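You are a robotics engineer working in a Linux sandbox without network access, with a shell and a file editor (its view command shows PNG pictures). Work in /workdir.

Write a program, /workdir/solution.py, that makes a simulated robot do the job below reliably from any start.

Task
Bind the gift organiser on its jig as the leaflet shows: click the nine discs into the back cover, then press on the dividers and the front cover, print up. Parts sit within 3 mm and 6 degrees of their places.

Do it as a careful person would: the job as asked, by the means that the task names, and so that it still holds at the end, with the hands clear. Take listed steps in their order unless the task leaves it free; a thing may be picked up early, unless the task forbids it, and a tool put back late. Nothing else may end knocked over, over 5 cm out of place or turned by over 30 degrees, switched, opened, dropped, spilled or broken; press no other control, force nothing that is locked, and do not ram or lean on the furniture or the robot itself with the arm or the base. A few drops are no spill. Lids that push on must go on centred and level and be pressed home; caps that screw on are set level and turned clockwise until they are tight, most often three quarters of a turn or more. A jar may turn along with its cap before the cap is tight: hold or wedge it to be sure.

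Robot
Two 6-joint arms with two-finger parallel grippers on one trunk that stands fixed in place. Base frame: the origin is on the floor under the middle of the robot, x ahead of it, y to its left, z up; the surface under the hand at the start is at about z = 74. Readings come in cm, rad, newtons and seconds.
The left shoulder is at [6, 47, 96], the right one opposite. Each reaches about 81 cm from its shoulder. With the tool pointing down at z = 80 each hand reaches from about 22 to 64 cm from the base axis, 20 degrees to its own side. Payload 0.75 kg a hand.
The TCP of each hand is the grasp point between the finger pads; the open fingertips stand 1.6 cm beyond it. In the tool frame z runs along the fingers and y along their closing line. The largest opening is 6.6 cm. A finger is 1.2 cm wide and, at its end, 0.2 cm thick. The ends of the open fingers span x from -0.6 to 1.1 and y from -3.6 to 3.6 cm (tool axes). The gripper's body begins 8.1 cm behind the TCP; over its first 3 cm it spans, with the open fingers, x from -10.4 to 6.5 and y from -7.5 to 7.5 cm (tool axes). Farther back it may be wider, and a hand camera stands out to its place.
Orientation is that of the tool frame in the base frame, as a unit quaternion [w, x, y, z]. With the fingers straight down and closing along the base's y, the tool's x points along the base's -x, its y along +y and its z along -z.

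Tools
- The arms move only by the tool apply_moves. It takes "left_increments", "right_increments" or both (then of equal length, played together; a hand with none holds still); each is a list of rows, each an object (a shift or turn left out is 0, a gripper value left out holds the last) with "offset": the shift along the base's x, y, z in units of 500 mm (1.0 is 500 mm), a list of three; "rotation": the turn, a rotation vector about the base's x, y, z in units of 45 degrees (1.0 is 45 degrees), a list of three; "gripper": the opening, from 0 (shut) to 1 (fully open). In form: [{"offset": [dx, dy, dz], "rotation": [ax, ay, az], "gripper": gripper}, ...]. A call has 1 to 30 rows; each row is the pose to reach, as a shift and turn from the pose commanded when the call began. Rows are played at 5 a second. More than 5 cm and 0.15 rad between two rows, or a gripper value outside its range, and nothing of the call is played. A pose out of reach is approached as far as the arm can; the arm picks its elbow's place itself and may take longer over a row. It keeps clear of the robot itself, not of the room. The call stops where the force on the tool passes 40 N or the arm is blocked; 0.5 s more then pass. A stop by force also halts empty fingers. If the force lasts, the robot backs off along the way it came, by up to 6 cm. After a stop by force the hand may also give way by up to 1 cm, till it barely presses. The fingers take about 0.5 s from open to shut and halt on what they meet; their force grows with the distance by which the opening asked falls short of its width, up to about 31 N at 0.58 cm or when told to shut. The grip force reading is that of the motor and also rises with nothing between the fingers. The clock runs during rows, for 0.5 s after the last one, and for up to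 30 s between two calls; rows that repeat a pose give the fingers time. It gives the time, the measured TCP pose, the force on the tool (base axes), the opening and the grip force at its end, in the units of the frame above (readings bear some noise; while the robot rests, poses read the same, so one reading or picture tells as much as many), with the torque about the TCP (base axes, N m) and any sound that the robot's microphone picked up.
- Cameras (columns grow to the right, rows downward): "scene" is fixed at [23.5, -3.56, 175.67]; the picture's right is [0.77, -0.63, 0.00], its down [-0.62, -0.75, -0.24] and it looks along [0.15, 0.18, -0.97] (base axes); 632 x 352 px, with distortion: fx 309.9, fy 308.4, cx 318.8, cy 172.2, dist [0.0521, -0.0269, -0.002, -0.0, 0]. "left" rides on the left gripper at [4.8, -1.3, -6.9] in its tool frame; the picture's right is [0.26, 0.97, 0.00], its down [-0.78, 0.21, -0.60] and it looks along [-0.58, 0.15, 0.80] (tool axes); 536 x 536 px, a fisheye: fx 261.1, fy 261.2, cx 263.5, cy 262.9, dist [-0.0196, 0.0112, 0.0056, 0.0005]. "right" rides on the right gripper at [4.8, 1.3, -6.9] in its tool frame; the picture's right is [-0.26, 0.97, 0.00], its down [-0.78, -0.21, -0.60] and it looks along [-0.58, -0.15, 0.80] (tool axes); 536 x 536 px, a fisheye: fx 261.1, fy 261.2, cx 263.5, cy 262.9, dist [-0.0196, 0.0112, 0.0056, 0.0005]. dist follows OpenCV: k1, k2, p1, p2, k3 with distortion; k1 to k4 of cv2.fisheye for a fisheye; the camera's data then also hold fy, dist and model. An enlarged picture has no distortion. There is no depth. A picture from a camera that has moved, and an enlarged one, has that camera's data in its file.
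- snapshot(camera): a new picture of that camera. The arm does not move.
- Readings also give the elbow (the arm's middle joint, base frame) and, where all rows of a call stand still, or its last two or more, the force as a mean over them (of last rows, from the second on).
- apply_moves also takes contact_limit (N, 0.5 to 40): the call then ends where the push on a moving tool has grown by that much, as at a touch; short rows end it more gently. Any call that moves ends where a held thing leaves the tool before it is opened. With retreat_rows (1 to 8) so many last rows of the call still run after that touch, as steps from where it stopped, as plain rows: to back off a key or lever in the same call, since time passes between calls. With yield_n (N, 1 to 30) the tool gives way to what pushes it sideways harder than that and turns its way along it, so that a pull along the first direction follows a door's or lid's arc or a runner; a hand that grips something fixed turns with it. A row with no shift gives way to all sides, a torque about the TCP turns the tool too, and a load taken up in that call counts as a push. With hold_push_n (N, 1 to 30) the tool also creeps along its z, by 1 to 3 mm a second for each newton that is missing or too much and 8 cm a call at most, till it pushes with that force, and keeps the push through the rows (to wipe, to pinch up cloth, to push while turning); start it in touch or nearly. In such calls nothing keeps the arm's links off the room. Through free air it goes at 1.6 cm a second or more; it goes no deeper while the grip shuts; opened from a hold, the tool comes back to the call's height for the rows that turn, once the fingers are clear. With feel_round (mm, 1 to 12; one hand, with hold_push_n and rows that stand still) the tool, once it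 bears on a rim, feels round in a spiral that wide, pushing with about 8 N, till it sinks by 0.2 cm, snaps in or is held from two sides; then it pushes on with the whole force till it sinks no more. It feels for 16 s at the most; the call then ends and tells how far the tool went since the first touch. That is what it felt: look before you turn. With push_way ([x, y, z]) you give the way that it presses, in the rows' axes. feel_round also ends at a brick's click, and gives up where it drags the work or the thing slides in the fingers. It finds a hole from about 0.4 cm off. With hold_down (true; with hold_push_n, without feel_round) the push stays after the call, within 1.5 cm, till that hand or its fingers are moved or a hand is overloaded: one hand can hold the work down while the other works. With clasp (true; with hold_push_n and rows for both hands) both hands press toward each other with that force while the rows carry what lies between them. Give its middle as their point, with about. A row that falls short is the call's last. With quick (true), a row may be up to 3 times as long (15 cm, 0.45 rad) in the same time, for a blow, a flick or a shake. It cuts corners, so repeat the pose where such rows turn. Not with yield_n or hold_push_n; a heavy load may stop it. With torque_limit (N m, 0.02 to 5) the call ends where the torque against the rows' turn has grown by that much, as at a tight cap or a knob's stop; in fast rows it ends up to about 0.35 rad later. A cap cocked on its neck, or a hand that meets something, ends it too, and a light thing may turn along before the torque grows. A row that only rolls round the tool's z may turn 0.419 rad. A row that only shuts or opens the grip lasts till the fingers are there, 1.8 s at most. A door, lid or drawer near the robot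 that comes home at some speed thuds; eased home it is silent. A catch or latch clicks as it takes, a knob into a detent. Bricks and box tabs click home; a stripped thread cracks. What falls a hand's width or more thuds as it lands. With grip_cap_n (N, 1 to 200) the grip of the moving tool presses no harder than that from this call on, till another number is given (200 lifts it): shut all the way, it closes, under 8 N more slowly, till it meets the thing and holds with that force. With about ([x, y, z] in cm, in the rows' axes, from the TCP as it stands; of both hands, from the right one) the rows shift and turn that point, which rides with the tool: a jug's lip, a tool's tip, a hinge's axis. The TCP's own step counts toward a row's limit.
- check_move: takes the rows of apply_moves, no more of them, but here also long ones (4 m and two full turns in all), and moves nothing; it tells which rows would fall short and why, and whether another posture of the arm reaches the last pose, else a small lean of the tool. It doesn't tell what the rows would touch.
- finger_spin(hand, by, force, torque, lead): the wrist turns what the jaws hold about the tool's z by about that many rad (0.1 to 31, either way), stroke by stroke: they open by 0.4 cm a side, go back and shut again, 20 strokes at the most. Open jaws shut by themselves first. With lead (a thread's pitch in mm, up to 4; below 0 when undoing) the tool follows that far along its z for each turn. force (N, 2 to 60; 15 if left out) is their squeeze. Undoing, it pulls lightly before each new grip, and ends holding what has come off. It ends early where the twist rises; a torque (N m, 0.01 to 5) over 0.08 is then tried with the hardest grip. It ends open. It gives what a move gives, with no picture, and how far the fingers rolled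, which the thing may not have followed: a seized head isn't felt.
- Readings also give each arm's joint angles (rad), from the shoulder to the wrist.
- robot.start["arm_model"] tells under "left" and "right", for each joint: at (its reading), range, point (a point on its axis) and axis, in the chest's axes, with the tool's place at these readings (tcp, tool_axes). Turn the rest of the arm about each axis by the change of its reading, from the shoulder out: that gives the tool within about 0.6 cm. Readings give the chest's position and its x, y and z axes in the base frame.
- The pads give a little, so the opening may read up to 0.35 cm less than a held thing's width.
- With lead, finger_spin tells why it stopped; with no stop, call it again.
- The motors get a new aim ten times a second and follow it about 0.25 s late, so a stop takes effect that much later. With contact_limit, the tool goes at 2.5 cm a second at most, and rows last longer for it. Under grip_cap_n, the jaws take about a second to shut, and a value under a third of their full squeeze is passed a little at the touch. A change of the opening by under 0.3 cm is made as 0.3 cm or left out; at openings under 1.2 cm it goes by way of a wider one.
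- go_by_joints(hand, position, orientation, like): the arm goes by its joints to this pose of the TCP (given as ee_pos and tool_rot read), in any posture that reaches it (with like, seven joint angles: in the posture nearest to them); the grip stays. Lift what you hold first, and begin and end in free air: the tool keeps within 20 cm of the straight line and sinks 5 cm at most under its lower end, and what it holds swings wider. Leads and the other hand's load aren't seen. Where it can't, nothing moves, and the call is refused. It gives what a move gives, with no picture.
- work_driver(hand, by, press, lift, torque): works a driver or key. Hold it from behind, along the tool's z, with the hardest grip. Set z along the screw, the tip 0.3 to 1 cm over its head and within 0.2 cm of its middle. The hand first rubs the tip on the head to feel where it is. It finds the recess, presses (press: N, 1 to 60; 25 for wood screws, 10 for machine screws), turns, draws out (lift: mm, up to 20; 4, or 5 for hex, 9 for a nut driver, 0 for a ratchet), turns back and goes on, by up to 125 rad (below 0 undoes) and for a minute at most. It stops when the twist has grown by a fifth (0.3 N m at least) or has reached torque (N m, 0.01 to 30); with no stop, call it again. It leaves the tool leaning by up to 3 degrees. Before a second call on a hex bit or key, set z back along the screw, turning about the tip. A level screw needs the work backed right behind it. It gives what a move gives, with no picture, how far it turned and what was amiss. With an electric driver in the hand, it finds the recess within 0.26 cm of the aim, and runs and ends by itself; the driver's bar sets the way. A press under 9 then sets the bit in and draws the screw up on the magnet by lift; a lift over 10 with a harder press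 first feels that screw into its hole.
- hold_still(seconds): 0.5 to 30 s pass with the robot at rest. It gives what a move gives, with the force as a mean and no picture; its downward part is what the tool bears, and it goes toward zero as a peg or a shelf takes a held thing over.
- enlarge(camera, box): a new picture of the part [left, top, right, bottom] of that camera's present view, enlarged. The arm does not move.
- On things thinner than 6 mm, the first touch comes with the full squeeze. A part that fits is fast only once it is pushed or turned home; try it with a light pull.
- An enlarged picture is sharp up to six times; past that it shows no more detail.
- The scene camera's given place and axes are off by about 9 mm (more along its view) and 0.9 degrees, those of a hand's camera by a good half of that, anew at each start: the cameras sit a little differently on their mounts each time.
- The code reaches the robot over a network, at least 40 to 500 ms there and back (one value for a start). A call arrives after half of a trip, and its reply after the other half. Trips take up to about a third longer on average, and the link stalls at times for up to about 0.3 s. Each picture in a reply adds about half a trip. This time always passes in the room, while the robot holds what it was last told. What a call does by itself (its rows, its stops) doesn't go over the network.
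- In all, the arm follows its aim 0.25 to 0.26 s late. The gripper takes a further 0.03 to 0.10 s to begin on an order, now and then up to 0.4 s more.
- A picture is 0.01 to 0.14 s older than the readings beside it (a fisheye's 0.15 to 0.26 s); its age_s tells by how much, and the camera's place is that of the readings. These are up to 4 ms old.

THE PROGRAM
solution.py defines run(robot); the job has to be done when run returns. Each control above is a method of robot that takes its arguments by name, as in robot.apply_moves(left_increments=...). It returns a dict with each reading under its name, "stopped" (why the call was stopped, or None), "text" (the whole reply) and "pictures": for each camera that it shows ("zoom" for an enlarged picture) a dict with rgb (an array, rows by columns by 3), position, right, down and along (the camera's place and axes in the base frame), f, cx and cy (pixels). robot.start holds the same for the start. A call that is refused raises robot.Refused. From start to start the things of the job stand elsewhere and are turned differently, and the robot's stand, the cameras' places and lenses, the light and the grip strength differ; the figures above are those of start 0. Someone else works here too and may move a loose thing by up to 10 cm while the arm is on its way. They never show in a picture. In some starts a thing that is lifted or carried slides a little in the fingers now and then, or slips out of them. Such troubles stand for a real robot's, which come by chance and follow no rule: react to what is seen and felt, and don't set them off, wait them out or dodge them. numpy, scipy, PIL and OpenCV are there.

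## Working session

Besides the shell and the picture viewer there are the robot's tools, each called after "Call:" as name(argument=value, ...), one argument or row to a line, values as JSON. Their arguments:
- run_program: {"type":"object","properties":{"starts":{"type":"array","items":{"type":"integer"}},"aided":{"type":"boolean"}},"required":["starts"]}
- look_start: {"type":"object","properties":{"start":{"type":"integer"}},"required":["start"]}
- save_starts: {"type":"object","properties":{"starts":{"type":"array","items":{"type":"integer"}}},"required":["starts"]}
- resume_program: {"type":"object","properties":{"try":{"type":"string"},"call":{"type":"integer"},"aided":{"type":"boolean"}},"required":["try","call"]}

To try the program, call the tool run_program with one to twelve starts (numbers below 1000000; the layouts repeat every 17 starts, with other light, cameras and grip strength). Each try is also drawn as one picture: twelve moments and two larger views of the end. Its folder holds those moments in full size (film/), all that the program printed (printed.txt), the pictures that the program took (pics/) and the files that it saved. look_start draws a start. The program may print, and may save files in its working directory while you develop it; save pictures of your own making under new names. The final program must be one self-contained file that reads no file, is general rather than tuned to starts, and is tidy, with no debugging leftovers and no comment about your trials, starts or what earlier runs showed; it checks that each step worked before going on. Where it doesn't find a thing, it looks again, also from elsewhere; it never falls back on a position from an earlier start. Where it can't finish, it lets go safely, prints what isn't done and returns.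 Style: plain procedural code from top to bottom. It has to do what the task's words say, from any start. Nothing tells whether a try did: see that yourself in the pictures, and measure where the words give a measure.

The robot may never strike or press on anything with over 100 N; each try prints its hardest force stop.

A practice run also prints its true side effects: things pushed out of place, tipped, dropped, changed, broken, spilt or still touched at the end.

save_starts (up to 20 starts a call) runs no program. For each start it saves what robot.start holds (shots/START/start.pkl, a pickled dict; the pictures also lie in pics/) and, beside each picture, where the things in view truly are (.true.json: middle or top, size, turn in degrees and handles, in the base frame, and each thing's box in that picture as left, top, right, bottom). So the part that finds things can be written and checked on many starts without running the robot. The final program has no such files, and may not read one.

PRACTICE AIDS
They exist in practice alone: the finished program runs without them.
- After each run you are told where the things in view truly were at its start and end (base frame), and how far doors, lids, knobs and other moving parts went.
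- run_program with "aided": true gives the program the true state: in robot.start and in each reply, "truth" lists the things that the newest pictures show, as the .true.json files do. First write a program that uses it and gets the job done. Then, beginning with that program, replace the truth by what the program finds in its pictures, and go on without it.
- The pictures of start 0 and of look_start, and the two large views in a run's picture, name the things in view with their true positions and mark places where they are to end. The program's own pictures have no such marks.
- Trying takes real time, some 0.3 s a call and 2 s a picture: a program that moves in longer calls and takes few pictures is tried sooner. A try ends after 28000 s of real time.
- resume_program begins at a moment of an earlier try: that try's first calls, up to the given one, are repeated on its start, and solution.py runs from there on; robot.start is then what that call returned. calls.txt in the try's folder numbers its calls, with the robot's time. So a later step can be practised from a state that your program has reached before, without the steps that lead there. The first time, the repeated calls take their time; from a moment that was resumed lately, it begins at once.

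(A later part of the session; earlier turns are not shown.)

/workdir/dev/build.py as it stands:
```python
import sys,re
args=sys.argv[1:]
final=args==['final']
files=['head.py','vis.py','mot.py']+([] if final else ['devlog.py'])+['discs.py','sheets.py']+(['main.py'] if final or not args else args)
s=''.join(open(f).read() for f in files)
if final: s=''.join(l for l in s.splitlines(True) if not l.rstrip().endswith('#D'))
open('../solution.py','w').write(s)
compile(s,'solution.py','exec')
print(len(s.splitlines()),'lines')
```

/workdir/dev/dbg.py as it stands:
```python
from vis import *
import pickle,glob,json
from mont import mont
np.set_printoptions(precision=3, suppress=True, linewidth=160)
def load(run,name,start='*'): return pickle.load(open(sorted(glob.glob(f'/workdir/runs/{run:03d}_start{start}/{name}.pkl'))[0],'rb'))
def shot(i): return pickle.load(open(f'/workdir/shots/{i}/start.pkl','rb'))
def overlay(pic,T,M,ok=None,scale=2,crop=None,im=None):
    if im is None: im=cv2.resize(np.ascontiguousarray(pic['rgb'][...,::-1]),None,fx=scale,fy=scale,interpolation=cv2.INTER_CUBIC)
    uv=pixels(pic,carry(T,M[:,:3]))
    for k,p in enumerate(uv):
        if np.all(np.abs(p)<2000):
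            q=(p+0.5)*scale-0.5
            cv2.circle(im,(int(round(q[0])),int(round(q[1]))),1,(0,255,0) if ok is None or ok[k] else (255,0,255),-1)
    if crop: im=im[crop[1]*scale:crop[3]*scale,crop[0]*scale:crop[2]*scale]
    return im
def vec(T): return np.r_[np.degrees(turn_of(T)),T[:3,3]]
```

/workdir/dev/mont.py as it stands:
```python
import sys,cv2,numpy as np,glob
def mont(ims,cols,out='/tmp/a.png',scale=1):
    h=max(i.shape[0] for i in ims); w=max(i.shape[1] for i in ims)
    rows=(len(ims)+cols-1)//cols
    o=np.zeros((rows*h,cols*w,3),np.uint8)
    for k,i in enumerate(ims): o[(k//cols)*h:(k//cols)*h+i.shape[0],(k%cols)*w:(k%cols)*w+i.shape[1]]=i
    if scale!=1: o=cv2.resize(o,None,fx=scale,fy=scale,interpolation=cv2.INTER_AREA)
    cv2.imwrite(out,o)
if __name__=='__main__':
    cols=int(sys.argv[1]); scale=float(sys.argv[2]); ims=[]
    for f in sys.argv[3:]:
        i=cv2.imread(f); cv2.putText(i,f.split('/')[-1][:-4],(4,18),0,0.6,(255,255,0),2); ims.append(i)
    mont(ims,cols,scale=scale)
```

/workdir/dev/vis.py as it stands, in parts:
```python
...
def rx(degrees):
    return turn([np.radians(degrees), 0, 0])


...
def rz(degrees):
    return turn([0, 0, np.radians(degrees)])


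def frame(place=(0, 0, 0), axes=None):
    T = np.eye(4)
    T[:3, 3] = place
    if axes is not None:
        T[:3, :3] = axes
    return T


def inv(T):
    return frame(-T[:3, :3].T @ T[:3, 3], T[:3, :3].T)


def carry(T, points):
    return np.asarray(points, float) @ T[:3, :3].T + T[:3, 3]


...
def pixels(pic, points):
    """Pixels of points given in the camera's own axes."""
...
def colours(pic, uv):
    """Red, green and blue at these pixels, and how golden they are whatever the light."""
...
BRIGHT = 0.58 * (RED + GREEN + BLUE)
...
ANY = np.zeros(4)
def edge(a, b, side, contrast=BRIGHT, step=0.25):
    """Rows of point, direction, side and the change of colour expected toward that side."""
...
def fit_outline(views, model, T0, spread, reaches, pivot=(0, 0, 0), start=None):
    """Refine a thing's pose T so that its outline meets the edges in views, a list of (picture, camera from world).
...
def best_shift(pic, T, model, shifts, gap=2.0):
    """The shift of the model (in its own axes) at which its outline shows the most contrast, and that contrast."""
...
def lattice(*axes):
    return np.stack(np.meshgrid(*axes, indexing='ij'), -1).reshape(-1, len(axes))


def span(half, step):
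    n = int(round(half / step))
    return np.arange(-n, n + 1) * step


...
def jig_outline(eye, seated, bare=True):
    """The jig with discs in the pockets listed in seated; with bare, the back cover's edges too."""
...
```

Call:
run_program(
  starts=[0,1,2,4,5,6,7,11,12],
  aided=true,
)

```text
start 0: the program ran to its end; ended at 29 s after 26 calls; force stops 0; side effects: none; picture: runs/017_start0/film.png
truly, at the start (base frame, cm): gold binding disc middle [38.1, 44.1, 76.3], turned -86.0 degrees; gold binding disc middle [38.5, 38.9, 76.3], turned -86.0 degrees; gold binding disc middle [38.8, 33.7, 76.3], turned -86.0 degrees; gold binding disc middle [45.1, 44.6, 76.3], turned -86.0 degrees; gold binding disc middle [45.4, 39.4, 76.3], turned -86.0 degrees; gold binding disc middle [45.8, 34.2, 76.3], turned -86.0 degrees; gold binding disc middle [52.1, 45.1, 76.3], turned -86.0 degrees; gold binding disc middle [52.4, 39.9, 76.3], turned -86.0 degrees; gold binding disc middle [52.8, 34.7, 76.3], turned -86.0 degrees; green budget divider middle [43.6, -14.5, 84.7], turned 97.0 degrees; yellow gifts divider middle [42.5, -5.6, 84.7], turned 97.0 degrees; pink cards divider middle [44.0, -17.5, 84.7], turned 97.0 degrees; purple party divider middle [42.9, -8.6, 84.7], turned 97.0 degrees; blue menu divider middle [43.3, -11.5, 84.7], turned 97.0 degrees; floral front cover middle [44.4, -20.6, 84.7], turned -83.0 degrees; disc holder middle [45.4, 39.4, 74.8], turned -86.0 degrees
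truly, at the end (base frame, cm): gold binding disc middle [38.1, 44.1, 76.3], turned -86.0 degrees; gold binding disc middle [38.5, 38.9, 76.3], turned -86.0 degrees; gold binding disc middle [38.8, 33.7, 76.3], turned -86.0 degrees; gold binding disc middle [45.1, 44.6, 76.3], turned -86.0 degrees; gold binding disc middle [45.4, 39.4, 76.3], turned -86.0 degrees; gold binding disc middle [45.8, 34.2, 76.3], turned -86.0 degrees; gold binding disc middle [52.1, 45.1, 76.3], turned -86.0 degrees; gold binding disc middle [52.4, 39.9, 76.3], turned -86.0 degrees; gold binding disc middle [52.8, 34.7, 76.3], turned -86.0 degrees; green budget divider middle [43.6, -14.5, 84.7], turned 97.0 degrees; yellow gifts divider middle [42.5, -5.6, 84.7], turned 97.0 degrees; pink cards divider middle [44.0, -17.5, 84.7], turned 97.0 degrees; purple party divider middle [42.9, -8.6, 84.7], turned 97.0 degrees; blue menu divider middle [43.3, -11.5, 84.7], turned 97.0 degrees; floral front cover middle [44.4, -20.6, 84.7], turned -83.0 degrees; disc holder middle [45.4, 39.4, 74.8], turned -86.0 degrees

start 1: the program ran to its end; ended at 27 s after 26 calls; force stops 0; side effects: none; picture: runs/017_start1/film.png
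truly, at the start (base frame, cm): gold binding disc middle [38.1, 42.9, 76.3], turned -88.0 degrees; gold binding disc middle [38.3, 37.7, 76.3], turned -88.0 degrees; gold binding disc middle [38.5, 32.5, 76.3], turned -88.0 degrees; gold binding disc middle [45.1, 43.1, 76.3], turned -88.0 degrees; gold binding disc middle [45.3, 37.9, 76.3], turned -88.0 degrees; gold binding disc middle [45.5, 32.7, 76.3], turned -88.0 degrees; gold binding disc middle [52.1, 43.4, 76.3], turned -88.0 degrees; gold binding disc middle [52.3, 38.2, 76.3], turned -88.0 degrees; gold binding disc middle [52.5, 33.0, 76.3], turned -88.0 degrees; green budget divider middle [42.8, -15.2, 84.7], turned 83.0 degrees; yellow gifts divider middle [43.9, -6.2, 84.7], turned 83.0 degrees; pink cards divider middle [42.4, -18.1, 84.7], turned 83.0 degrees; purple party divider middle [43.5, -9.2, 84.7], turned 83.0 degrees; blue menu divider middle [43.1, -12.2, 84.7], turned 83.0 degrees; floral front cover middle [42.0, -21.2, 84.7], turned -97.0 degrees; sheet sorter middle [42.9, -13.8, 77.1], turned -97.0 degrees
truly, at the end (base frame, cm): gold binding disc middle [38.1, 42.9, 76.3], turned -88.0 degrees; gold binding disc middle [38.3, 37.7, 76.3], turned -88.0 degrees; gold binding disc middle [38.5, 32.5, 76.3], turned -88.0 degrees; gold binding disc middle [45.1, 43.1, 76.3], turned -88.0 degrees; gold binding disc middle [45.3, 37.9, 76.3], turned -88.0 degrees; gold binding disc middle [45.5, 32.7, 76.3], turned -88.0 degrees; gold binding disc middle [52.1, 43.4, 76.3], turned -88.0 degrees; gold binding disc middle [52.3, 38.2, 76.3], turned -88.0 degrees; gold binding disc middle [52.5, 33.0, 76.3], turned -88.0 degrees; green budget divider middle [42.8, -15.2, 84.7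], turned 83.0 degrees; yellow gifts divider middle [43.9, -6.2, 84.7], turned 83.0 degrees; pink cards divider middle [42.4, -18.1, 84.7], turned 83.0 degrees; purple party divider middle [43.5, -9.2, 84.7], turned 83.0 degrees; blue menu divider middle [43.1, -12.2, 84.7], turned 83.0 degrees; floral front cover middle [42.0, -21.2, 84.7], turned -97.0 degrees; disc holder middle [45.3, 37.9, 74.8], turned -88.0 degrees

start 2: the program ran to its end; ended at 38 s after 26 calls; force stops 0; side effects: none; picture: runs/017_start2/film.png
truly, at the start (base frame, cm): gold binding disc middle [33.1, 38.0, 76.3], turned -98.0 degrees; gold binding disc middle [32.4, 32.9, 76.3], turned -98.0 degrees; gold binding disc middle [31.7, 27.7, 76.3], turned -98.0 degrees; gold binding disc middle [40.0, 37.1, 76.3], turned -98.0 degrees; gold binding disc middle [39.3, 32.0, 76.3], turned -98.0 degrees; gold binding disc middle [38.7, 26.8, 76.3], turned -98.0 degrees; gold binding disc middle [47.0, 36.2, 76.3], turned -98.0 degrees; gold binding disc middle [46.3, 31.0, 76.3], turned -98.0 degrees; gold binding disc middle [45.6, 25.9, 76.3], turned -98.0 degrees; green budget divider middle [39.1, -19.7, 84.7], turned 81.0 degrees; yellow gifts divider middle [40.5, -10.8, 84.7], turned 81.0 degrees; pink cards divider middle [38.7, -22.7, 84.7], turned 81.0 degrees; purple party divider middle [40.0, -13.8, 84.7], turned 81.0 degrees; blue menu divider middle [39.6, -16.8, 84.7], turned 81.0 degrees; floral front cover middle [38.2, -25.7, 84.7], turned -99.0 degrees; red check back cover middle [39.4, 7.8, 76.7], turned -90.0 degrees
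truly, at the end (base frame, cm): gold binding disc middle [33.1, 38.0, 76.3], turned -98.0 degrees; gold binding disc middle [32.4, 32.9, 76.3], turned -98.0 degrees; gold binding disc middle [31.7, 27.7, 76.3], turned -98.0 degrees; gold binding disc middle [40.0, 37.1, 76.3], turned -98.0 degrees; gold binding disc middle [39.3, 32.0, 76.3], turned -98.0 degrees; gold binding disc middle [38.7, 26.8, 76.3], turned -98.0 degrees; gold binding disc middle [47.0, 36.2, 76.3], turned -98.0 degrees; gold binding disc middle [46.3, 31.0, 76.3], turned -98.0 degrees; gold binding disc middle [45.6, 25.9, 76.3], turned -98.0 degrees; green budget divider middle [39.1, -19.7, 84.7], turned 81.0 degrees; yellow gifts divider middle [40.5, -10.8, 84.7], turned 81.0 degrees; pink cards divider middle [38.7, -22.7, 84.7], turned 81.0 degrees; purple party divider middle [40.0, -13.8, 84.7], turned 81.0 degrees; blue menu divider middle [39.6, -16.8, 84.7], turned 81.0 degrees; floral front cover middle [38.2, -25.7, 84.7], turned -99.0 degrees; disc holder middle [39.3, 32.0, 74.8], turned -98.0 degrees

start 4: the program ran to its end; ended at 28 s after 26 calls; force stops 0; side effects: none; picture: runs/017_start4/film.png
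truly, at the start (base frame, cm): gold binding disc middle [40.8, 45.4, 76.3], turned -103.0 degrees; gold binding disc middle [39.6, 40.3, 76.3], turned -103.0 degrees; gold binding disc middle [38.4, 35.2, 76.3], turned -103.0 degrees; gold binding disc middle [47.6, 43.7, 76.3], turned -103.0 degrees; gold binding disc middle [46.4, 38.7, 76.3], turned -103.0 degrees; gold binding disc middle [45.2, 33.6, 76.3], turned -103.0 degrees; gold binding disc middle [54.4, 42.1, 76.3], turned -103.0 degrees; gold binding disc middle [53.2, 37.1, 76.3], turned -103.0 degrees; gold binding disc middle [52.0, 32.0, 76.3], turned -103.0 degrees; green budget divider middle [43.4, -15.7, 84.7], turned 104.0 degrees; yellow gifts divider middle [41.2, -6.9, 84.7], turned 104.0 degrees; pink cards divider middle [44.2, -18.6, 84.7], turned 104.0 degrees; purple party divider middle [41.9, -9.8, 84.7], turned 104.0 degrees; blue menu divider middle [42.7, -12.7, 84.7], turned 104.0 degrees; floral front cover middle [44.9, -21.5, 84.7], turned -76.0 degrees; sheet sorter middle [43.1, -14.3, 77.1], turned -76.0 degrees
truly, at the end (base frame, cm): gold binding disc middle [40.8, 45.4, 76.3], turned -103.0 degrees; gold binding disc middle [39.6, 40.3, 76.3], turned -103.0 degrees; gold binding disc middle [38.4, 35.2, 76.3], turned -103.0 degrees; gold binding disc middle [47.6, 43.7, 76.3], turned -103.0 degrees; gold binding disc middle [46.4, 38.7, 76.3], turned -103.0 degrees; gold binding disc middle [45.2, 33.6, 76.3], turned -103.0 degrees; gold binding disc middle [54.4, 42.1, 76.3], turned -103.0 degrees; gold binding disc middle [53.2, 37.1, 76.3], turned -103.0 degrees; gold binding disc middle [52.0, 32.0, 76.3], turned -103.0 degrees; green budget divider middle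 [43.4, -15.7, 84.7], turned 104.0 degrees; yellow gifts divider middle [41.2, -6.9, 84.7], turned 104.0 degrees; pink cards divider middle [44.2, -18.6, 84.7], turned 104.0 degrees; purple party divider middle [41.9, -9.8, 84.7], turned 104.0 degrees; blue menu divider middle [42.7, -12.7, 84.7], turned 104.0 degrees; floral front cover middle [44.9, -21.5, 84.7], turned -76.0 degrees; disc holder middle [46.4, 38.7, 74.8], turned -103.0 degrees

start 5: the program ran to its end; ended at 29 s after 26 calls; force stops 0; side effects: none; picture: runs/017_start5/film.png
truly, at the start (base frame, cm): gold binding disc middle [34.5, 39.6, 76.3], turned -101.0 degrees; gold binding disc middle [33.5, 34.5, 76.3], turned -101.0 degrees; gold binding disc middle [32.4, 29.5, 76.3], turned -101.0 degrees; gold binding disc middle [41.4, 38.3, 76.3], turned -101.0 degrees; gold binding disc middle [40.3, 33.2, 76.3], turned -101.0 degrees; gold binding disc middle [39.3, 28.1, 76.3], turned -101.0 degrees; gold binding disc middle [48.2, 36.9, 76.3], turned -101.0 degrees; gold binding disc middle [47.2, 31.8, 76.3], turned -101.0 degrees; gold binding disc middle [46.2, 26.7, 76.3], turned -101.0 degrees; green budget divider middle [38.5, -19.9, 84.7], turned 86.0 degrees; yellow gifts divider middle [39.1, -10.9, 84.7], turned 86.0 degrees; pink cards divider middle [38.2, -22.9, 84.7], turned 86.0 degrees; purple party divider middle [38.9, -13.9, 84.7], turned 86.0 degrees; blue menu divider middle [38.7, -16.9, 84.7], turned 86.0 degrees; floral front cover middle [38.0, -25.9, 84.7], turned -94.0 degrees; red check back cover middle [39.4, 7.8, 76.7], turned -90.0 degrees
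truly, at the end (base frame, cm): gold binding disc middle [34.5, 39.6, 76.3], turned -101.0 degrees; gold binding disc middle [33.5, 34.5, 76.3], turned -101.0 degrees; gold binding disc middle [32.4, 29.5, 76.3], turned -101.0 degrees; gold binding disc middle [40.3, 33.2, 76.3], turned -101.0 degrees; gold binding disc middle [39.3, 28.1, 76.3], turned -101.0 degrees; gold binding disc middle [48.2, 36.9, 76.3], turned -101.0 degrees; gold binding disc middle [47.2, 31.8, 76.3], turned -101.0 degrees; gold binding disc middle [46.2, 26.7, 76.3], turned -101.0 degrees; green budget divider middle [38.5, -19.9, 84.7], turned 86.0 degrees; yellow gifts divider middle [39.1, -10.9, 84.7], turned 86.0 degrees; pink cards divider middle [38.2, -22.9, 84.7], turned 86.0 degrees; purple party divider middle [38.9, -13.9, 84.7], turned 86.0 degrees; blue menu divider middle [38.7, -16.9, 84.7], turned 86.0 degrees; floral front cover middle [38.0, -25.9, 84.7], turned -94.0 degrees; disc holder middle [40.3, 33.2, 74.8], turned -101.0 degrees; red check back cover middle [39.4, 7.8, 76.7], turned -90.0 degrees

start 6: the program ran to its end; ended at 29 s after 26 calls; force stops 0; side effects: none; picture: runs/017_start6/film.png
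truly, at the start (base frame, cm): gold binding disc middle [35.2, 37.6, 76.3], turned -87.0 degrees; gold binding disc middle [35.4, 32.4, 76.3], turned -87.0 degrees; gold binding disc middle [35.7, 27.2, 76.3], turned -87.0 degrees; gold binding disc middle [42.2, 38.0, 76.3], turned -87.0 degrees; gold binding disc middle [42.4, 32.8, 76.3], turned -87.0 degrees; gold binding disc middle [42.7, 27.6, 76.3], turned -87.0 degrees; gold binding disc middle [49.2, 38.3, 76.3], turned -87.0 degrees; gold binding disc middle [49.4, 33.1, 76.3], turned -87.0 degrees; gold binding disc middle [49.7, 27.9, 76.3], turned -87.0 degrees; green budget divider middle [38.9, -20.4, 84.7], turned 97.0 degrees; yellow gifts divider middle [37.8, -11.5, 84.7], turned 97.0 degrees; pink cards divider middle [39.3, -23.4, 84.7], turned 97.0 degrees; purple party divider middle [38.2, -14.5, 84.7], turned 97.0 degrees; blue menu divider middle [38.5, -17.5, 84.7], turned 97.0 degrees; floral front cover middle [39.7, -26.5, 84.7], turned -83.0 degrees; red check back cover middle [39.4, 7.8, 76.7], turned -90.0 degrees
truly, at the end (base frame, cm): gold binding disc middle [35.2, 37.6, 76.3], turned -87.0 degrees; gold binding disc middle [35.4, 32.4, 76.3], turned -87.0 degrees; gold binding disc middle [35.7, 27.2, 76.3], turned -87.0 degrees; gold binding disc middle [42.2, 38.0, 76.3], turned -87.0 degrees; gold binding disc middle [42.4, 32.8, 76.3], turned -87.0 degrees; gold binding disc middle [42.7, 27.6, 76.3], turned -87.0 degrees; gold binding disc middle [49.2, 38.3, 76.3], turned -87.0 degrees; gold binding disc middle [49.4, 33.1, 76.3], turned -87.0 degrees; gold binding disc middle [49.7, 27.9, 76.3], turned -87.0 degrees; green budget divider middle [38.9, -20.4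, 84.7], turned 97.0 degrees; yellow gifts divider middle [37.8, -11.5, 84.7], turned 97.0 degrees; pink cards divider middle [39.3, -23.4, 84.7], turned 97.0 degrees; purple party divider middle [38.2, -14.5, 84.7], turned 97.0 degrees; blue menu divider middle [38.5, -17.5, 84.7], turned 97.0 degrees; floral front cover middle [39.7, -26.5, 84.7], turned -83.0 degrees; disc holder middle [42.4, 32.8, 74.8], turned -87.0 degrees

start 7: the program ran to its end; ended at 27 s after 26 calls; force stops 0; side effects: none; picture: runs/017_start7/film.png
truly, at the start (base frame, cm): gold binding disc middle [39.3, 38.7, 76.3], turned -81.0 degrees; gold binding disc middle [40.2, 33.6, 76.3], turned -81.0 degrees; gold binding disc middle [41.0, 28.4, 76.3], turned -81.0 degrees; gold binding disc middle [46.2, 39.8, 76.3], turned -81.0 degrees; gold binding disc middle [47.1, 34.7, 76.3], turned -81.0 degrees; gold binding disc middle [47.9, 29.5, 76.3], turned -81.0 degrees; gold binding disc middle [53.1, 40.9, 76.3], turned -81.0 degrees; gold binding disc middle [54.0, 35.8, 76.3], turned -81.0 degrees; gold binding disc middle [54.8, 30.7, 76.3], turned -81.0 degrees; green budget divider middle [42.4, -20.4, 84.7], turned 90.0 degrees; yellow gifts divider middle [42.4, -11.4, 84.7], turned 90.0 degrees; pink cards divider middle [42.4, -23.4, 84.7], turned 90.0 degrees; purple party divider middle [42.4, -14.4, 84.7], turned 90.0 degrees; blue menu divider middle [42.4, -17.4, 84.7], turned 90.0 degrees; floral front cover middle [42.4, -26.5, 84.7], turned -90.0 degrees; red check back cover middle [44.4, 7.8, 76.7], turned -90.0 degrees
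truly, at the end (base frame, cm): gold binding disc middle [39.3, 38.7, 76.3], turned -81.0 degrees; gold binding disc middle [40.2, 33.6, 76.3], turned -81.0 degrees; gold binding disc middle [41.0, 28.4, 76.3], turned -81.0 degrees; gold binding disc middle [46.2, 39.8, 76.3], turned -81.0 degrees; gold binding disc middle [47.1, 34.7, 76.3], turned -81.0 degrees; gold binding disc middle [47.9, 29.5, 76.3], turned -81.0 degrees; gold binding disc middle [53.1, 40.9, 76.3], turned -81.0 degrees; gold binding disc middle [54.0, 35.8, 76.3], turned -81.0 degrees; gold binding disc middle [54.8, 30.7, 76.3], turned -81.0 degrees; green budget divider middle [42.4, -20.4, 84.7], turned 90.0 degrees; yellow gifts divider middle [42.4, -11.4, 84.7], turned 90.0 degrees; pink cards divider middle [42.4, -23.4, 84.7], turned 90.0 degrees; purple party divider middle [42.4, -14.4, 84.7], turned 90.0 degrees; blue menu divider middle [42.4, -17.4, 84.7], turned 90.0 degrees; floral front cover middle [42.4, -26.5, 84.7], turned -90.0 degrees; disc holder middle [47.1, 34.7, 74.8], turned -81.0 degrees

start 11: the program ran to its end; ended at 30 s after 26 calls; force stops 0; side effects: none; picture: runs/017_start11/film.png
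truly, at the start (base frame, cm): gold binding disc middle [32.8, 38.5, 76.3], turned -89.0 degrees; gold binding disc middle [32.9, 33.3, 76.3], turned -89.0 degrees; gold binding disc middle [33.1, 28.1, 76.3], turned -89.0 degrees; gold binding disc middle [39.8, 38.6, 76.3], turned -89.0 degrees; gold binding disc middle [39.9, 33.4, 76.3], turned -89.0 degrees; gold binding disc middle [40.1, 28.2, 76.3], turned -89.0 degrees; gold binding disc middle [46.8, 38.8, 76.3], turned -89.0 degrees; gold binding disc middle [46.9, 33.6, 76.3], turned -89.0 degrees; gold binding disc middle [47.0, 28.4, 76.3], turned -89.0 degrees; green budget divider middle [39.8, -19.4, 84.7], turned 97.0 degrees; yellow gifts divider middle [38.6, -10.5, 84.7], turned 97.0 degrees; pink cards divider middle [40.1, -22.4, 84.7], turned 97.0 degrees; purple party divider middle [39.0, -13.5, 84.7], turned 97.0 degrees; blue menu divider middle [39.4, -16.5, 84.7], turned 97.0 degrees; floral front cover middle [40.5, -25.5, 84.7], turned -83.0 degrees; disc holder middle [39.9, 33.4, 74.8], turned -89.0 degrees
truly, at the end (base frame, cm): gold binding disc middle [32.8, 38.5, 76.3], turned -89.0 degrees; gold binding disc middle [32.9, 33.3, 76.3], turned -89.0 degrees; gold binding disc middle [33.1, 28.1, 76.3], turned -89.0 degrees; gold binding disc middle [39.8, 38.6, 76.3], turned -89.0 degrees; gold binding disc middle [39.9, 33.4, 76.3], turned -89.0 degrees; gold binding disc middle [40.1, 28.2, 76.3], turned -89.0 degrees; gold binding disc middle [46.8, 38.8, 76.3], turned -89.0 degrees; gold binding disc middle [46.9, 33.6, 76.3], turned -89.0 degrees; gold binding disc middle [47.0, 28.4, 76.3], turned -89.0 degrees; green budget divider middle [39.8, -19.4, 84.7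], turned 97.0 degrees; yellow gifts divider middle [38.6, -10.5, 84.7], turned 97.0 degrees; pink cards divider middle [40.1, -22.4, 84.7], turned 97.0 degrees; purple party divider middle [39.0, -13.5, 84.7], turned 97.0 degrees; blue menu divider middle [39.4, -16.5, 84.7], turned 97.0 degrees; floral front cover middle [40.5, -25.5, 84.7], turned -83.0 degrees; disc holder middle [39.9, 33.4, 74.8], turned -89.0 degrees

start 12: the program ran to its end; ended at 35 s after 26 calls; force stops 0; side effects: none; picture: runs/017_start12/film.png
truly, at the start (base frame, cm): gold binding disc middle [33.4, 39.4, 76.3], turned -100.0 degrees; gold binding disc middle [32.5, 34.3, 76.3], turned -100.0 degrees; gold binding disc middle [31.6, 29.2, 76.3], turned -100.0 degrees; gold binding disc middle [40.3, 38.2, 76.3], turned -100.0 degrees; gold binding disc middle [39.4, 33.0, 76.3], turned -100.0 degrees; gold binding disc middle [38.5, 27.9, 76.3], turned -100.0 degrees; gold binding disc middle [47.2, 36.9, 76.3], turned -100.0 degrees; gold binding disc middle [46.3, 31.8, 76.3], turned -100.0 degrees; gold binding disc middle [45.3, 26.7, 76.3], turned -100.0 degrees; green budget divider middle [39.1, -20.8, 84.7], turned 102.0 degrees; yellow gifts divider middle [37.3, -12.0, 84.7], turned 102.0 degrees; pink cards divider middle [39.7, -23.8, 84.7], turned 102.0 degrees; purple party divider middle [37.9, -15.0, 84.7], turned 102.0 degrees; blue menu divider middle [38.5, -17.9, 84.7], turned 102.0 degrees; floral front cover middle [40.4, -26.8, 84.7], turned -78.0 degrees; red christmas t-shirt middle [62.5, -45.6, 78.2], its own corners (two of the hem, then the upper outer ends) [[61.8, -38.4, 74.6], [63.6, -45.4, 74.5], [52.4, -49.9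, 74.5], [70.5, -40.4, 74.5]], the middle of its top edge [61.0, -51.5, 75.1], 18% lying open
truly, at the end (base frame, cm): gold binding disc middle [33.4, 39.4, 76.3], turned -100.0 degrees; gold binding disc middle [32.5, 34.3, 76.3], turned -100.0 degrees; gold binding disc middle [31.6, 29.2, 76.3], turned -100.0 degrees; gold binding disc middle [40.3, 38.2, 76.3], turned -100.0 degrees; gold binding disc middle [39.4, 33.0, 76.3], turned -100.0 degrees; gold binding disc middle [38.5, 27.9, 76.3], turned -100.0 degrees; gold binding disc middle [47.2, 36.9, 76.3], turned -100.0 degrees; gold binding disc middle [46.3, 31.8, 76.3], turned -100.0 degrees; gold binding disc middle [45.3, 26.7, 76.3], turned -100.0 degrees; green budget divider middle [39.1, -20.8, 84.7], turned 102.0 degrees; yellow gifts divider middle [37.3, -12.0, 84.7], turned 102.0 degrees; pink cards divider middle [39.7, -23.8, 84.7], turned 102.0 degrees; purple party divider middle [37.9, -15.0, 84.7], turned 102.0 degrees; blue menu divider middle [38.5, -17.9, 84.7], turned 102.0 degrees; floral front cover middle [40.4, -26.8, 84.7], turned -78.0 degrees; disc holder middle [39.4, 33.0, 74.8], turned -100.0 degrees
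```

```bash
cd /workdir/dev; grep -h miss ../runs/017_start*/log.txt | head -30; grep -h "^jig\|=>" ../runs/017_start{0,1,2}/log.txt; python3 - <<'E'
from dbg import *
ims=[]
for s in (0,1,12):
    for n in ('front0','edge0','edge1'):
        ims.append(np.ascontiguousarray(load(17,n,s)[0]['rgb'][...,::-1]))
mont(ims,3,scale=.9)
E
```

```text
miss [-0.16  0.13  0.12  0.01 -0.01  0.02]
miss [-0.05 -0.02  0.07 -0.2   0.14 -0.04]
miss [ 0.16  0.15 -0.01 -0.    0.06 -0.06]
miss [ 0.25 -0.13 -0.15  0.08 -0.02  0.03]
miss [ 0.35 -0.02  0.05 -0.06 -0.14  0.  ]
miss [ 0.16 -0.02 -0.11 -0.01 -0.02 -0.05]
miss [-0.5   0.08 -0.11  0.08  0.07  0.11]
miss [ 0.46  0.15  0.11  0.04 -0.03  0.03]
miss [ 0.17 -0.11 -0.02 -0.08 -0.05 -0.01]
miss [-0.06 -0.03 -0.15 -0.05  0.05 -0.  ]
miss [ 0.06 -0.06  0.42 -0.16  0.04  0.02]
miss [ 0.24 -0.02 -0.03 -0.12  0.14 -0.13]
miss [ 0.07  0.21  0.15  0.06 -0.    0.09]
miss [ 0.07  0.06  0.16 -0.16  0.08 -0.14]
miss [-0.16  0.2  -0.13 -0.08  0.09 -0.1 ]
miss [ 0.14  0.11 -0.11 -0.06  0.03  0.09]
miss [-0.22 -0.33  0.39 -0.22  0.12 -0.08]
miss [-0.42 -0.23  0.23 -0.14  0.09 -0.27]
miss [ 0.05 -0.18 -0.05  0.04 -0.14 -0.04]
miss [-0.2  -0.07 -0.07 -0.11  0.12 -0.15]
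miss [-0.06  0.19  0.24 -0.07  0.   -0.19]
miss [ 0.11  0.26 -0.11 -0.02 -0.02  0.01]
miss [ 0.09 -0.13  0.38 -0.31  0.17 -0.2 ]
miss [ 0.07  0.23  0.4   0.08  0.16 -0.15]
miss [ 0.11 -0.13 -0.04 -0.02 -0.01 -0.01]
miss [ 0.27 -0.03 -0.24 -0.01  0.05 -0.19]
miss [ 0.13 -0.03  0.32 -0.01 -0.08 -0.12]
jig [ 0.39 -0.29 -0.95 44.49 22.79 76.64] 0.877742946708464 280
    => [44.38 22.7  76.62] skew [-0.39  0.29  0.95]
jig [ 0.25  0.01 -0.01 44.38 22.7  76.61] 0.890282131661442 284
    => [44.38 22.65 76.6 ] skew [-0.64  0.29  0.96]
jig [ 0.32 -0.21 -0.29 44.19 22.76 76.35] 0.9153605015673981 292
    => [44.18 22.68 76.4 ] skew [-0.95  0.5   1.25]
jig [-0.24  0.68  2.01 44.07 22.72 76.58] 0.8746081504702194 279
    => [44.35 22.76 76.6 ] skew [ 0.24 -0.68 -2.01]
jig [ 0.03  0.01 -0.   44.36 22.75 76.61] 0.877742946708464 280
    => [44.36 22.74 76.61] skew [ 0.21 -0.69 -2.01]
jig [-1.34  0.72 -0.54 44.21 22.65 76.83] 0.9435736677115988 301
    => [44.47 22.98 76.62] skew [ 1.57 -1.39 -1.47]
jig [-3.06  3.57  0.42 38.36 17.63 76.21] 0.9028213166144201 288
    => [39.24 18.32 76.75] skew [ 3.06 -3.57 -0.42]
jig [-0.17  0.08  0.01 39.24 18.32 76.76] 0.9090909090909091 290
    => [39.26 18.36 76.79] skew [ 3.23 -3.64 -0.43]
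jig [ 0.32 -4.16  1.19 39.29 17.9  77.5 ] 0.6520376175548589 208
    => [38.1  17.84 77.61] skew [ 2.86  0.48 -1.73]
```

View /tmp/a.png

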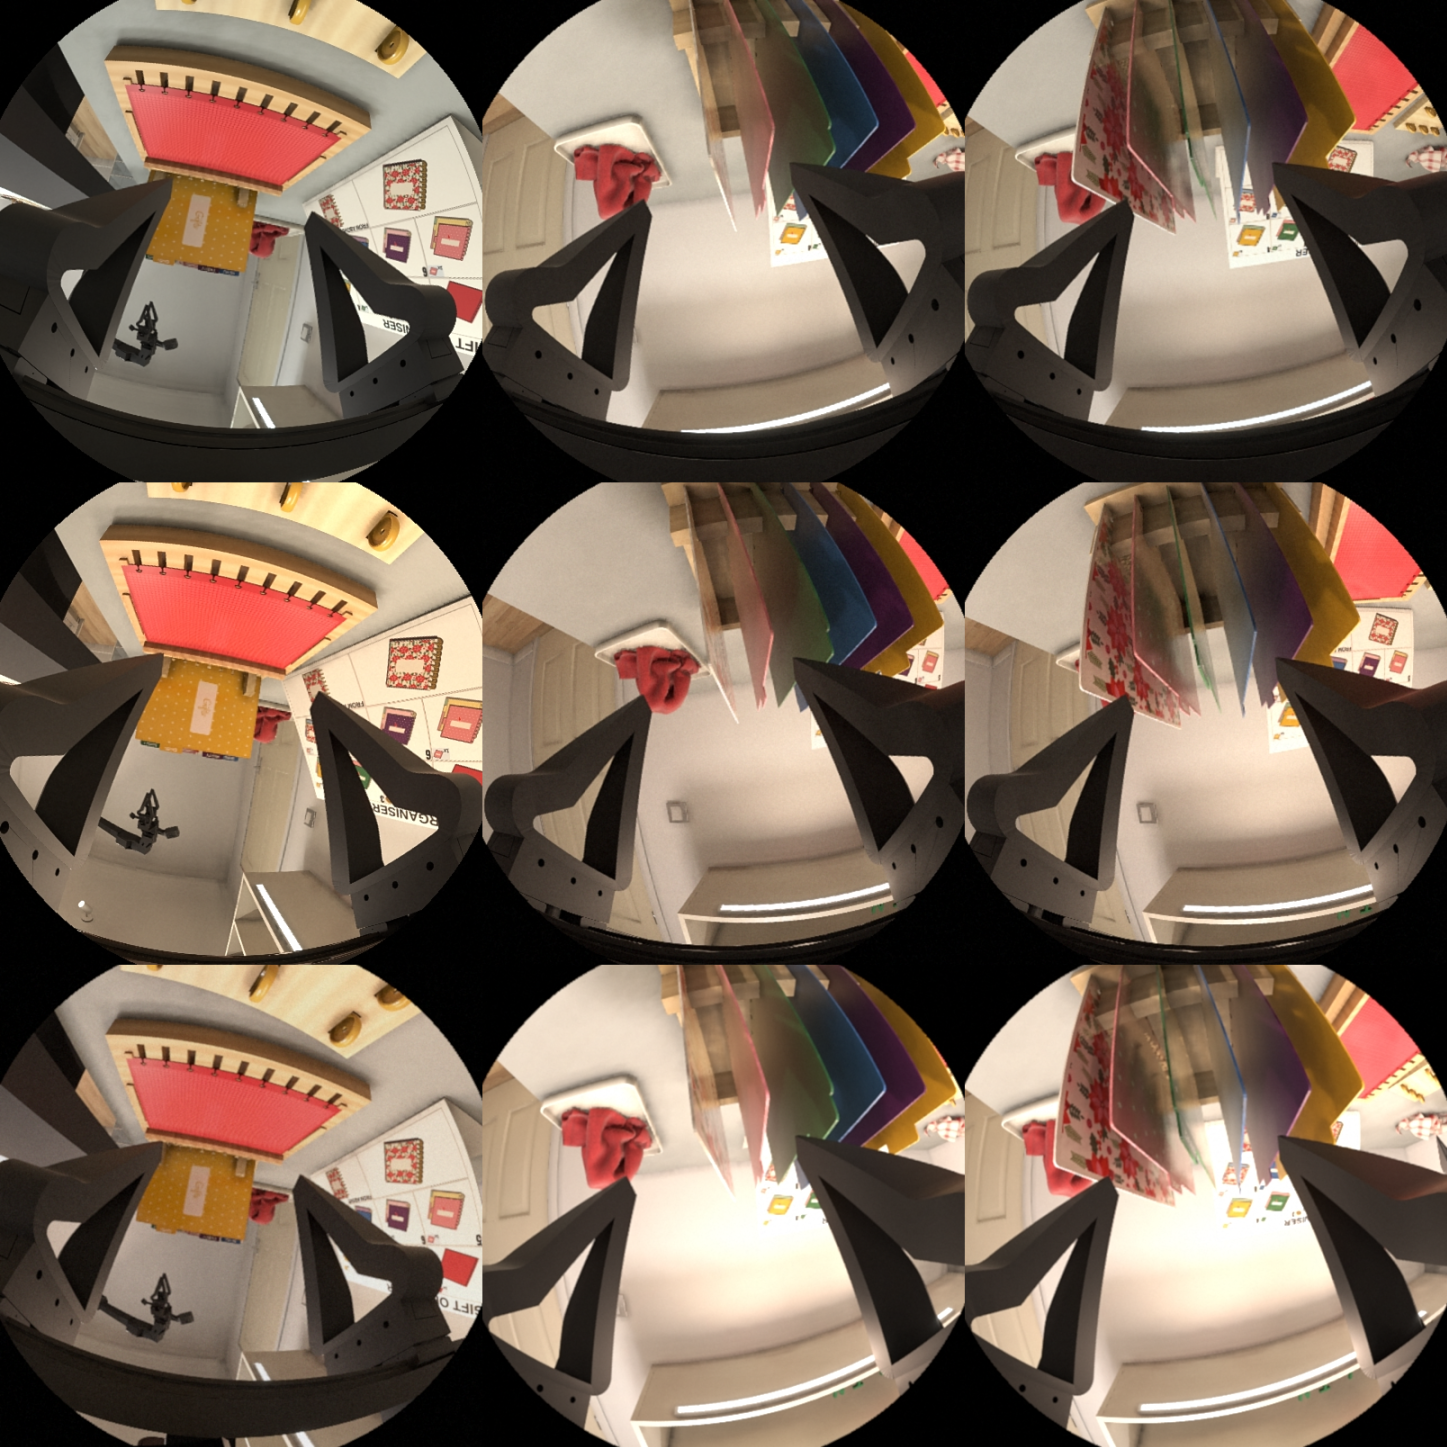

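```bash
cd /workdir/dev; cat > vis2.py <<'E'


# ---------------------------------------------------------------- the sheets
# A sheet's frame: the origin in the middle of its spine; x along the spine, the sheet toward -y, its print toward z.

ORDER = ['green', 'yellow', 'pink', 'purple', 'blue', 'floral']
SLOT_PITCH = 3.0


def sheet_size(name):
    """Half the length of the spine, and the width without the tab."""
    return (12.05, 19.0) if name == 'floral' else (11.75, 18.0)


def fore_edge(name):
    """The pieces of the edge opposite the spine, as from x, to x and y. The tabs step along it in the binding's order."""
    half, width = sheet_size(name)
    if name not in ORDER[:5]:
        return [(0.5 - half, half - 0.5, -width)]
    tab = -11.4 + 4.56 * ORDER.index(name)
    pieces = [(0.5 - half, tab - 0.3, -width), (tab + 0.5, tab + 4.1, -width - 1), (tab + 4.9, half - 0.5, -width)]
    return [p for p in pieces if p[1] > p[0]]


def face_outline(name, step=0.35):
    """A sheet seen from its printed side: its edges and its label."""
    half, width = sheet_size(name)
    parts = [edge((0.5 - half, 0, 0.1), (half - 0.5, 0, 0.1), (0, 1, 0), ANY, step)]
    parts += [edge((a, y, 0.1), (b, y, 0.1), (0, 1, 0), ANY, step) for a, b, y in fore_edge(name)]
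    parts += [edge((s * half, -0.5, 0.1), (s * half, 0.5 - width, 0.1), (1, 0, 0), ANY, step) for s in (-1, 1)]
    left, right, near, far = -1.5, 2.55, -4.1, -14.65
    parts += [edge((x, near - 0.4, 0.1), (x, far + 0.4, 0.1), (s, 0, 0), BRIGHT, step) for x, s in ((left, 1), (right, -1))]
    parts += [edge((left + 0.4, y, 0.1), (right - 0.4, y, 0.1), (0, s, 0), BRIGHT, step) for y, s in ((near, -1), (far, 1))]
    return np.vstack(parts)


def rim_outline(name, slot, eye, far_end):
    """The cut edges of a sheet that stands in a slot of the sorter, seen from beside and above it."""
    half, width = sheet_size(name)
    middle = -slot * SLOT_PITCH
    toward = np.sign(eye[2] - middle)
    parts = []
    for z, contrast in ((middle - 0.1 * toward, ANY), (middle + 0.1 * toward, BRIGHT)):
        parts.append(edge((-half, -4, z), (-half, 0.5 - width, z), (0, 0, -toward), contrast, 0.5))
        parts += [edge((a, y, z), (b, y, z), (0, 0, -toward), contrast, 0.7) for a, b, y in fore_edge(name)]
    if far_end:
        parts.append(edge((half, -4, middle), (half, 0.5 - width, middle), (1, 0, 0), ANY, 0.7))
    return np.vstack(parts)
E
cat >> dbg.py <<'E'
exec(open('vis2.py').read())
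def rect(pic,T,x0,x1,y0,y1,res=30,z=.1):
    xs,ys=np.arange(x0,x1,1/res),np.arange(y1,y0,-1/res)
    g=lattice(ys,xs,[z])[:,[1,0,2]].reshape(len(ys),len(xs),3)
    return colours(pic,pixels(pic,carry(T,g)))[...,2::-1].astype(np.uint8).copy()
def trueS(t): return frame(np.array(t['centre'])-[0,0,9.5],rz(t['yaw']%180-90)@rx(-90))
E
sed -i "s/'vis.py','mot.py'/'vis.py','vis2.py','mot.py'/" build.py
cat > t.py <<'E'
from dbg import *
import time
ims=[]
for s in (0,1,2,4,5,6,7,11,12):
    pic,C,J,tr,ok=load(17,'front0',s)
    Jt=np.array(json.load(open(f'/workdir/shots/{s}/pics/000_scene.true.json'))and [0,0,0])
    t0=time.time()
    M=face_outline(None,.6)
    found=[]
    for yaw in span(30,6):
        S0=frame(J[:3,3]+[0,-33,-1.37],rz(yaw)@rx(-90))
        st,sc=best_shift(pic,C@S0,M,lattice(span(16,.4),[0],span(13,1)))
        found.append((sc,S0@frame(st)))
    sc,S0=max(found,key=lambda f:f[0])
    M=face_outline('yellow')
    S,on=fit_outline([(pic,C)],M,S0,[1,6,.5,2,.3,2],[5,3,2,2],pivot=(0,-9,0))
    St=trueS(tr['yellow']); Jtrue=np.array([round((J[0,3]-4.4)/5)*5+4.4,round((J[1,3]-2.75)/5)*5+2.75,76.57])
    print(s,ok,round(sc,2),on.mean().round(2),vec(inv(St)@frame(Jtrue-J[:3,3])@S),J[:3,3]-Jtrue,round(time.time()-t0,1))
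    im=overlay(pic,C@S,M,on[0]); 
    ims.append(overlay(pic,C@J,jig_outline(inv(C@J)[:3,3],[]),im=im,crop=(90,40,440,340)))
mont(ims[:6],3,scale=.8)
E
python3 t.py
```

```text
0 True 0.73 0.74 [-0.076 -1.331  0.463 -0.157  0.272 -0.162] [-0.22 -0.07 -0.17] 0.6
1 True 0.74 0.61 [-0.208  6.655 -0.112 -0.365 -0.185  1.998] [0.075 0.231 0.049] 0.6
2 True 0.89 0.81 [-0.713 -0.598 -0.489  2.679 -0.199  0.236] [-1.305  0.089  1.037] 0.7
4 True 0.78 0.62 [ 0.379  3.487 -0.227  0.509 -0.204  1.459] [ 0.031  0.1   -0.06 ] 0.6
5 True 0.84 0.81 [-1.161 -4.399 -0.118  2.669 -0.187 -1.304] [-1.855  0.26   0.389] 0.6
6 True 0.67 0.67 [ 0.526  9.448  0.729 -2.68  -0.445  2.736] [ 1.143 -0.926 -0.689] 0.7
7 True 0.79 0.69 [ 0.293  0.203 -0.021  0.02   0.568 -0.162] [-0.149  0.159 -0.253] 0.6
11 True 0.77 0.83 [0.091 7.25  0.039 0.019 0.273 1.088] [-0.089  0.036 -0.019] 0.6
12 True 0.77 0.6 [ 0.219 10.881 -0.149  0.178  0.089  0.779] [0.576 0.306 0.344] 0.6
```

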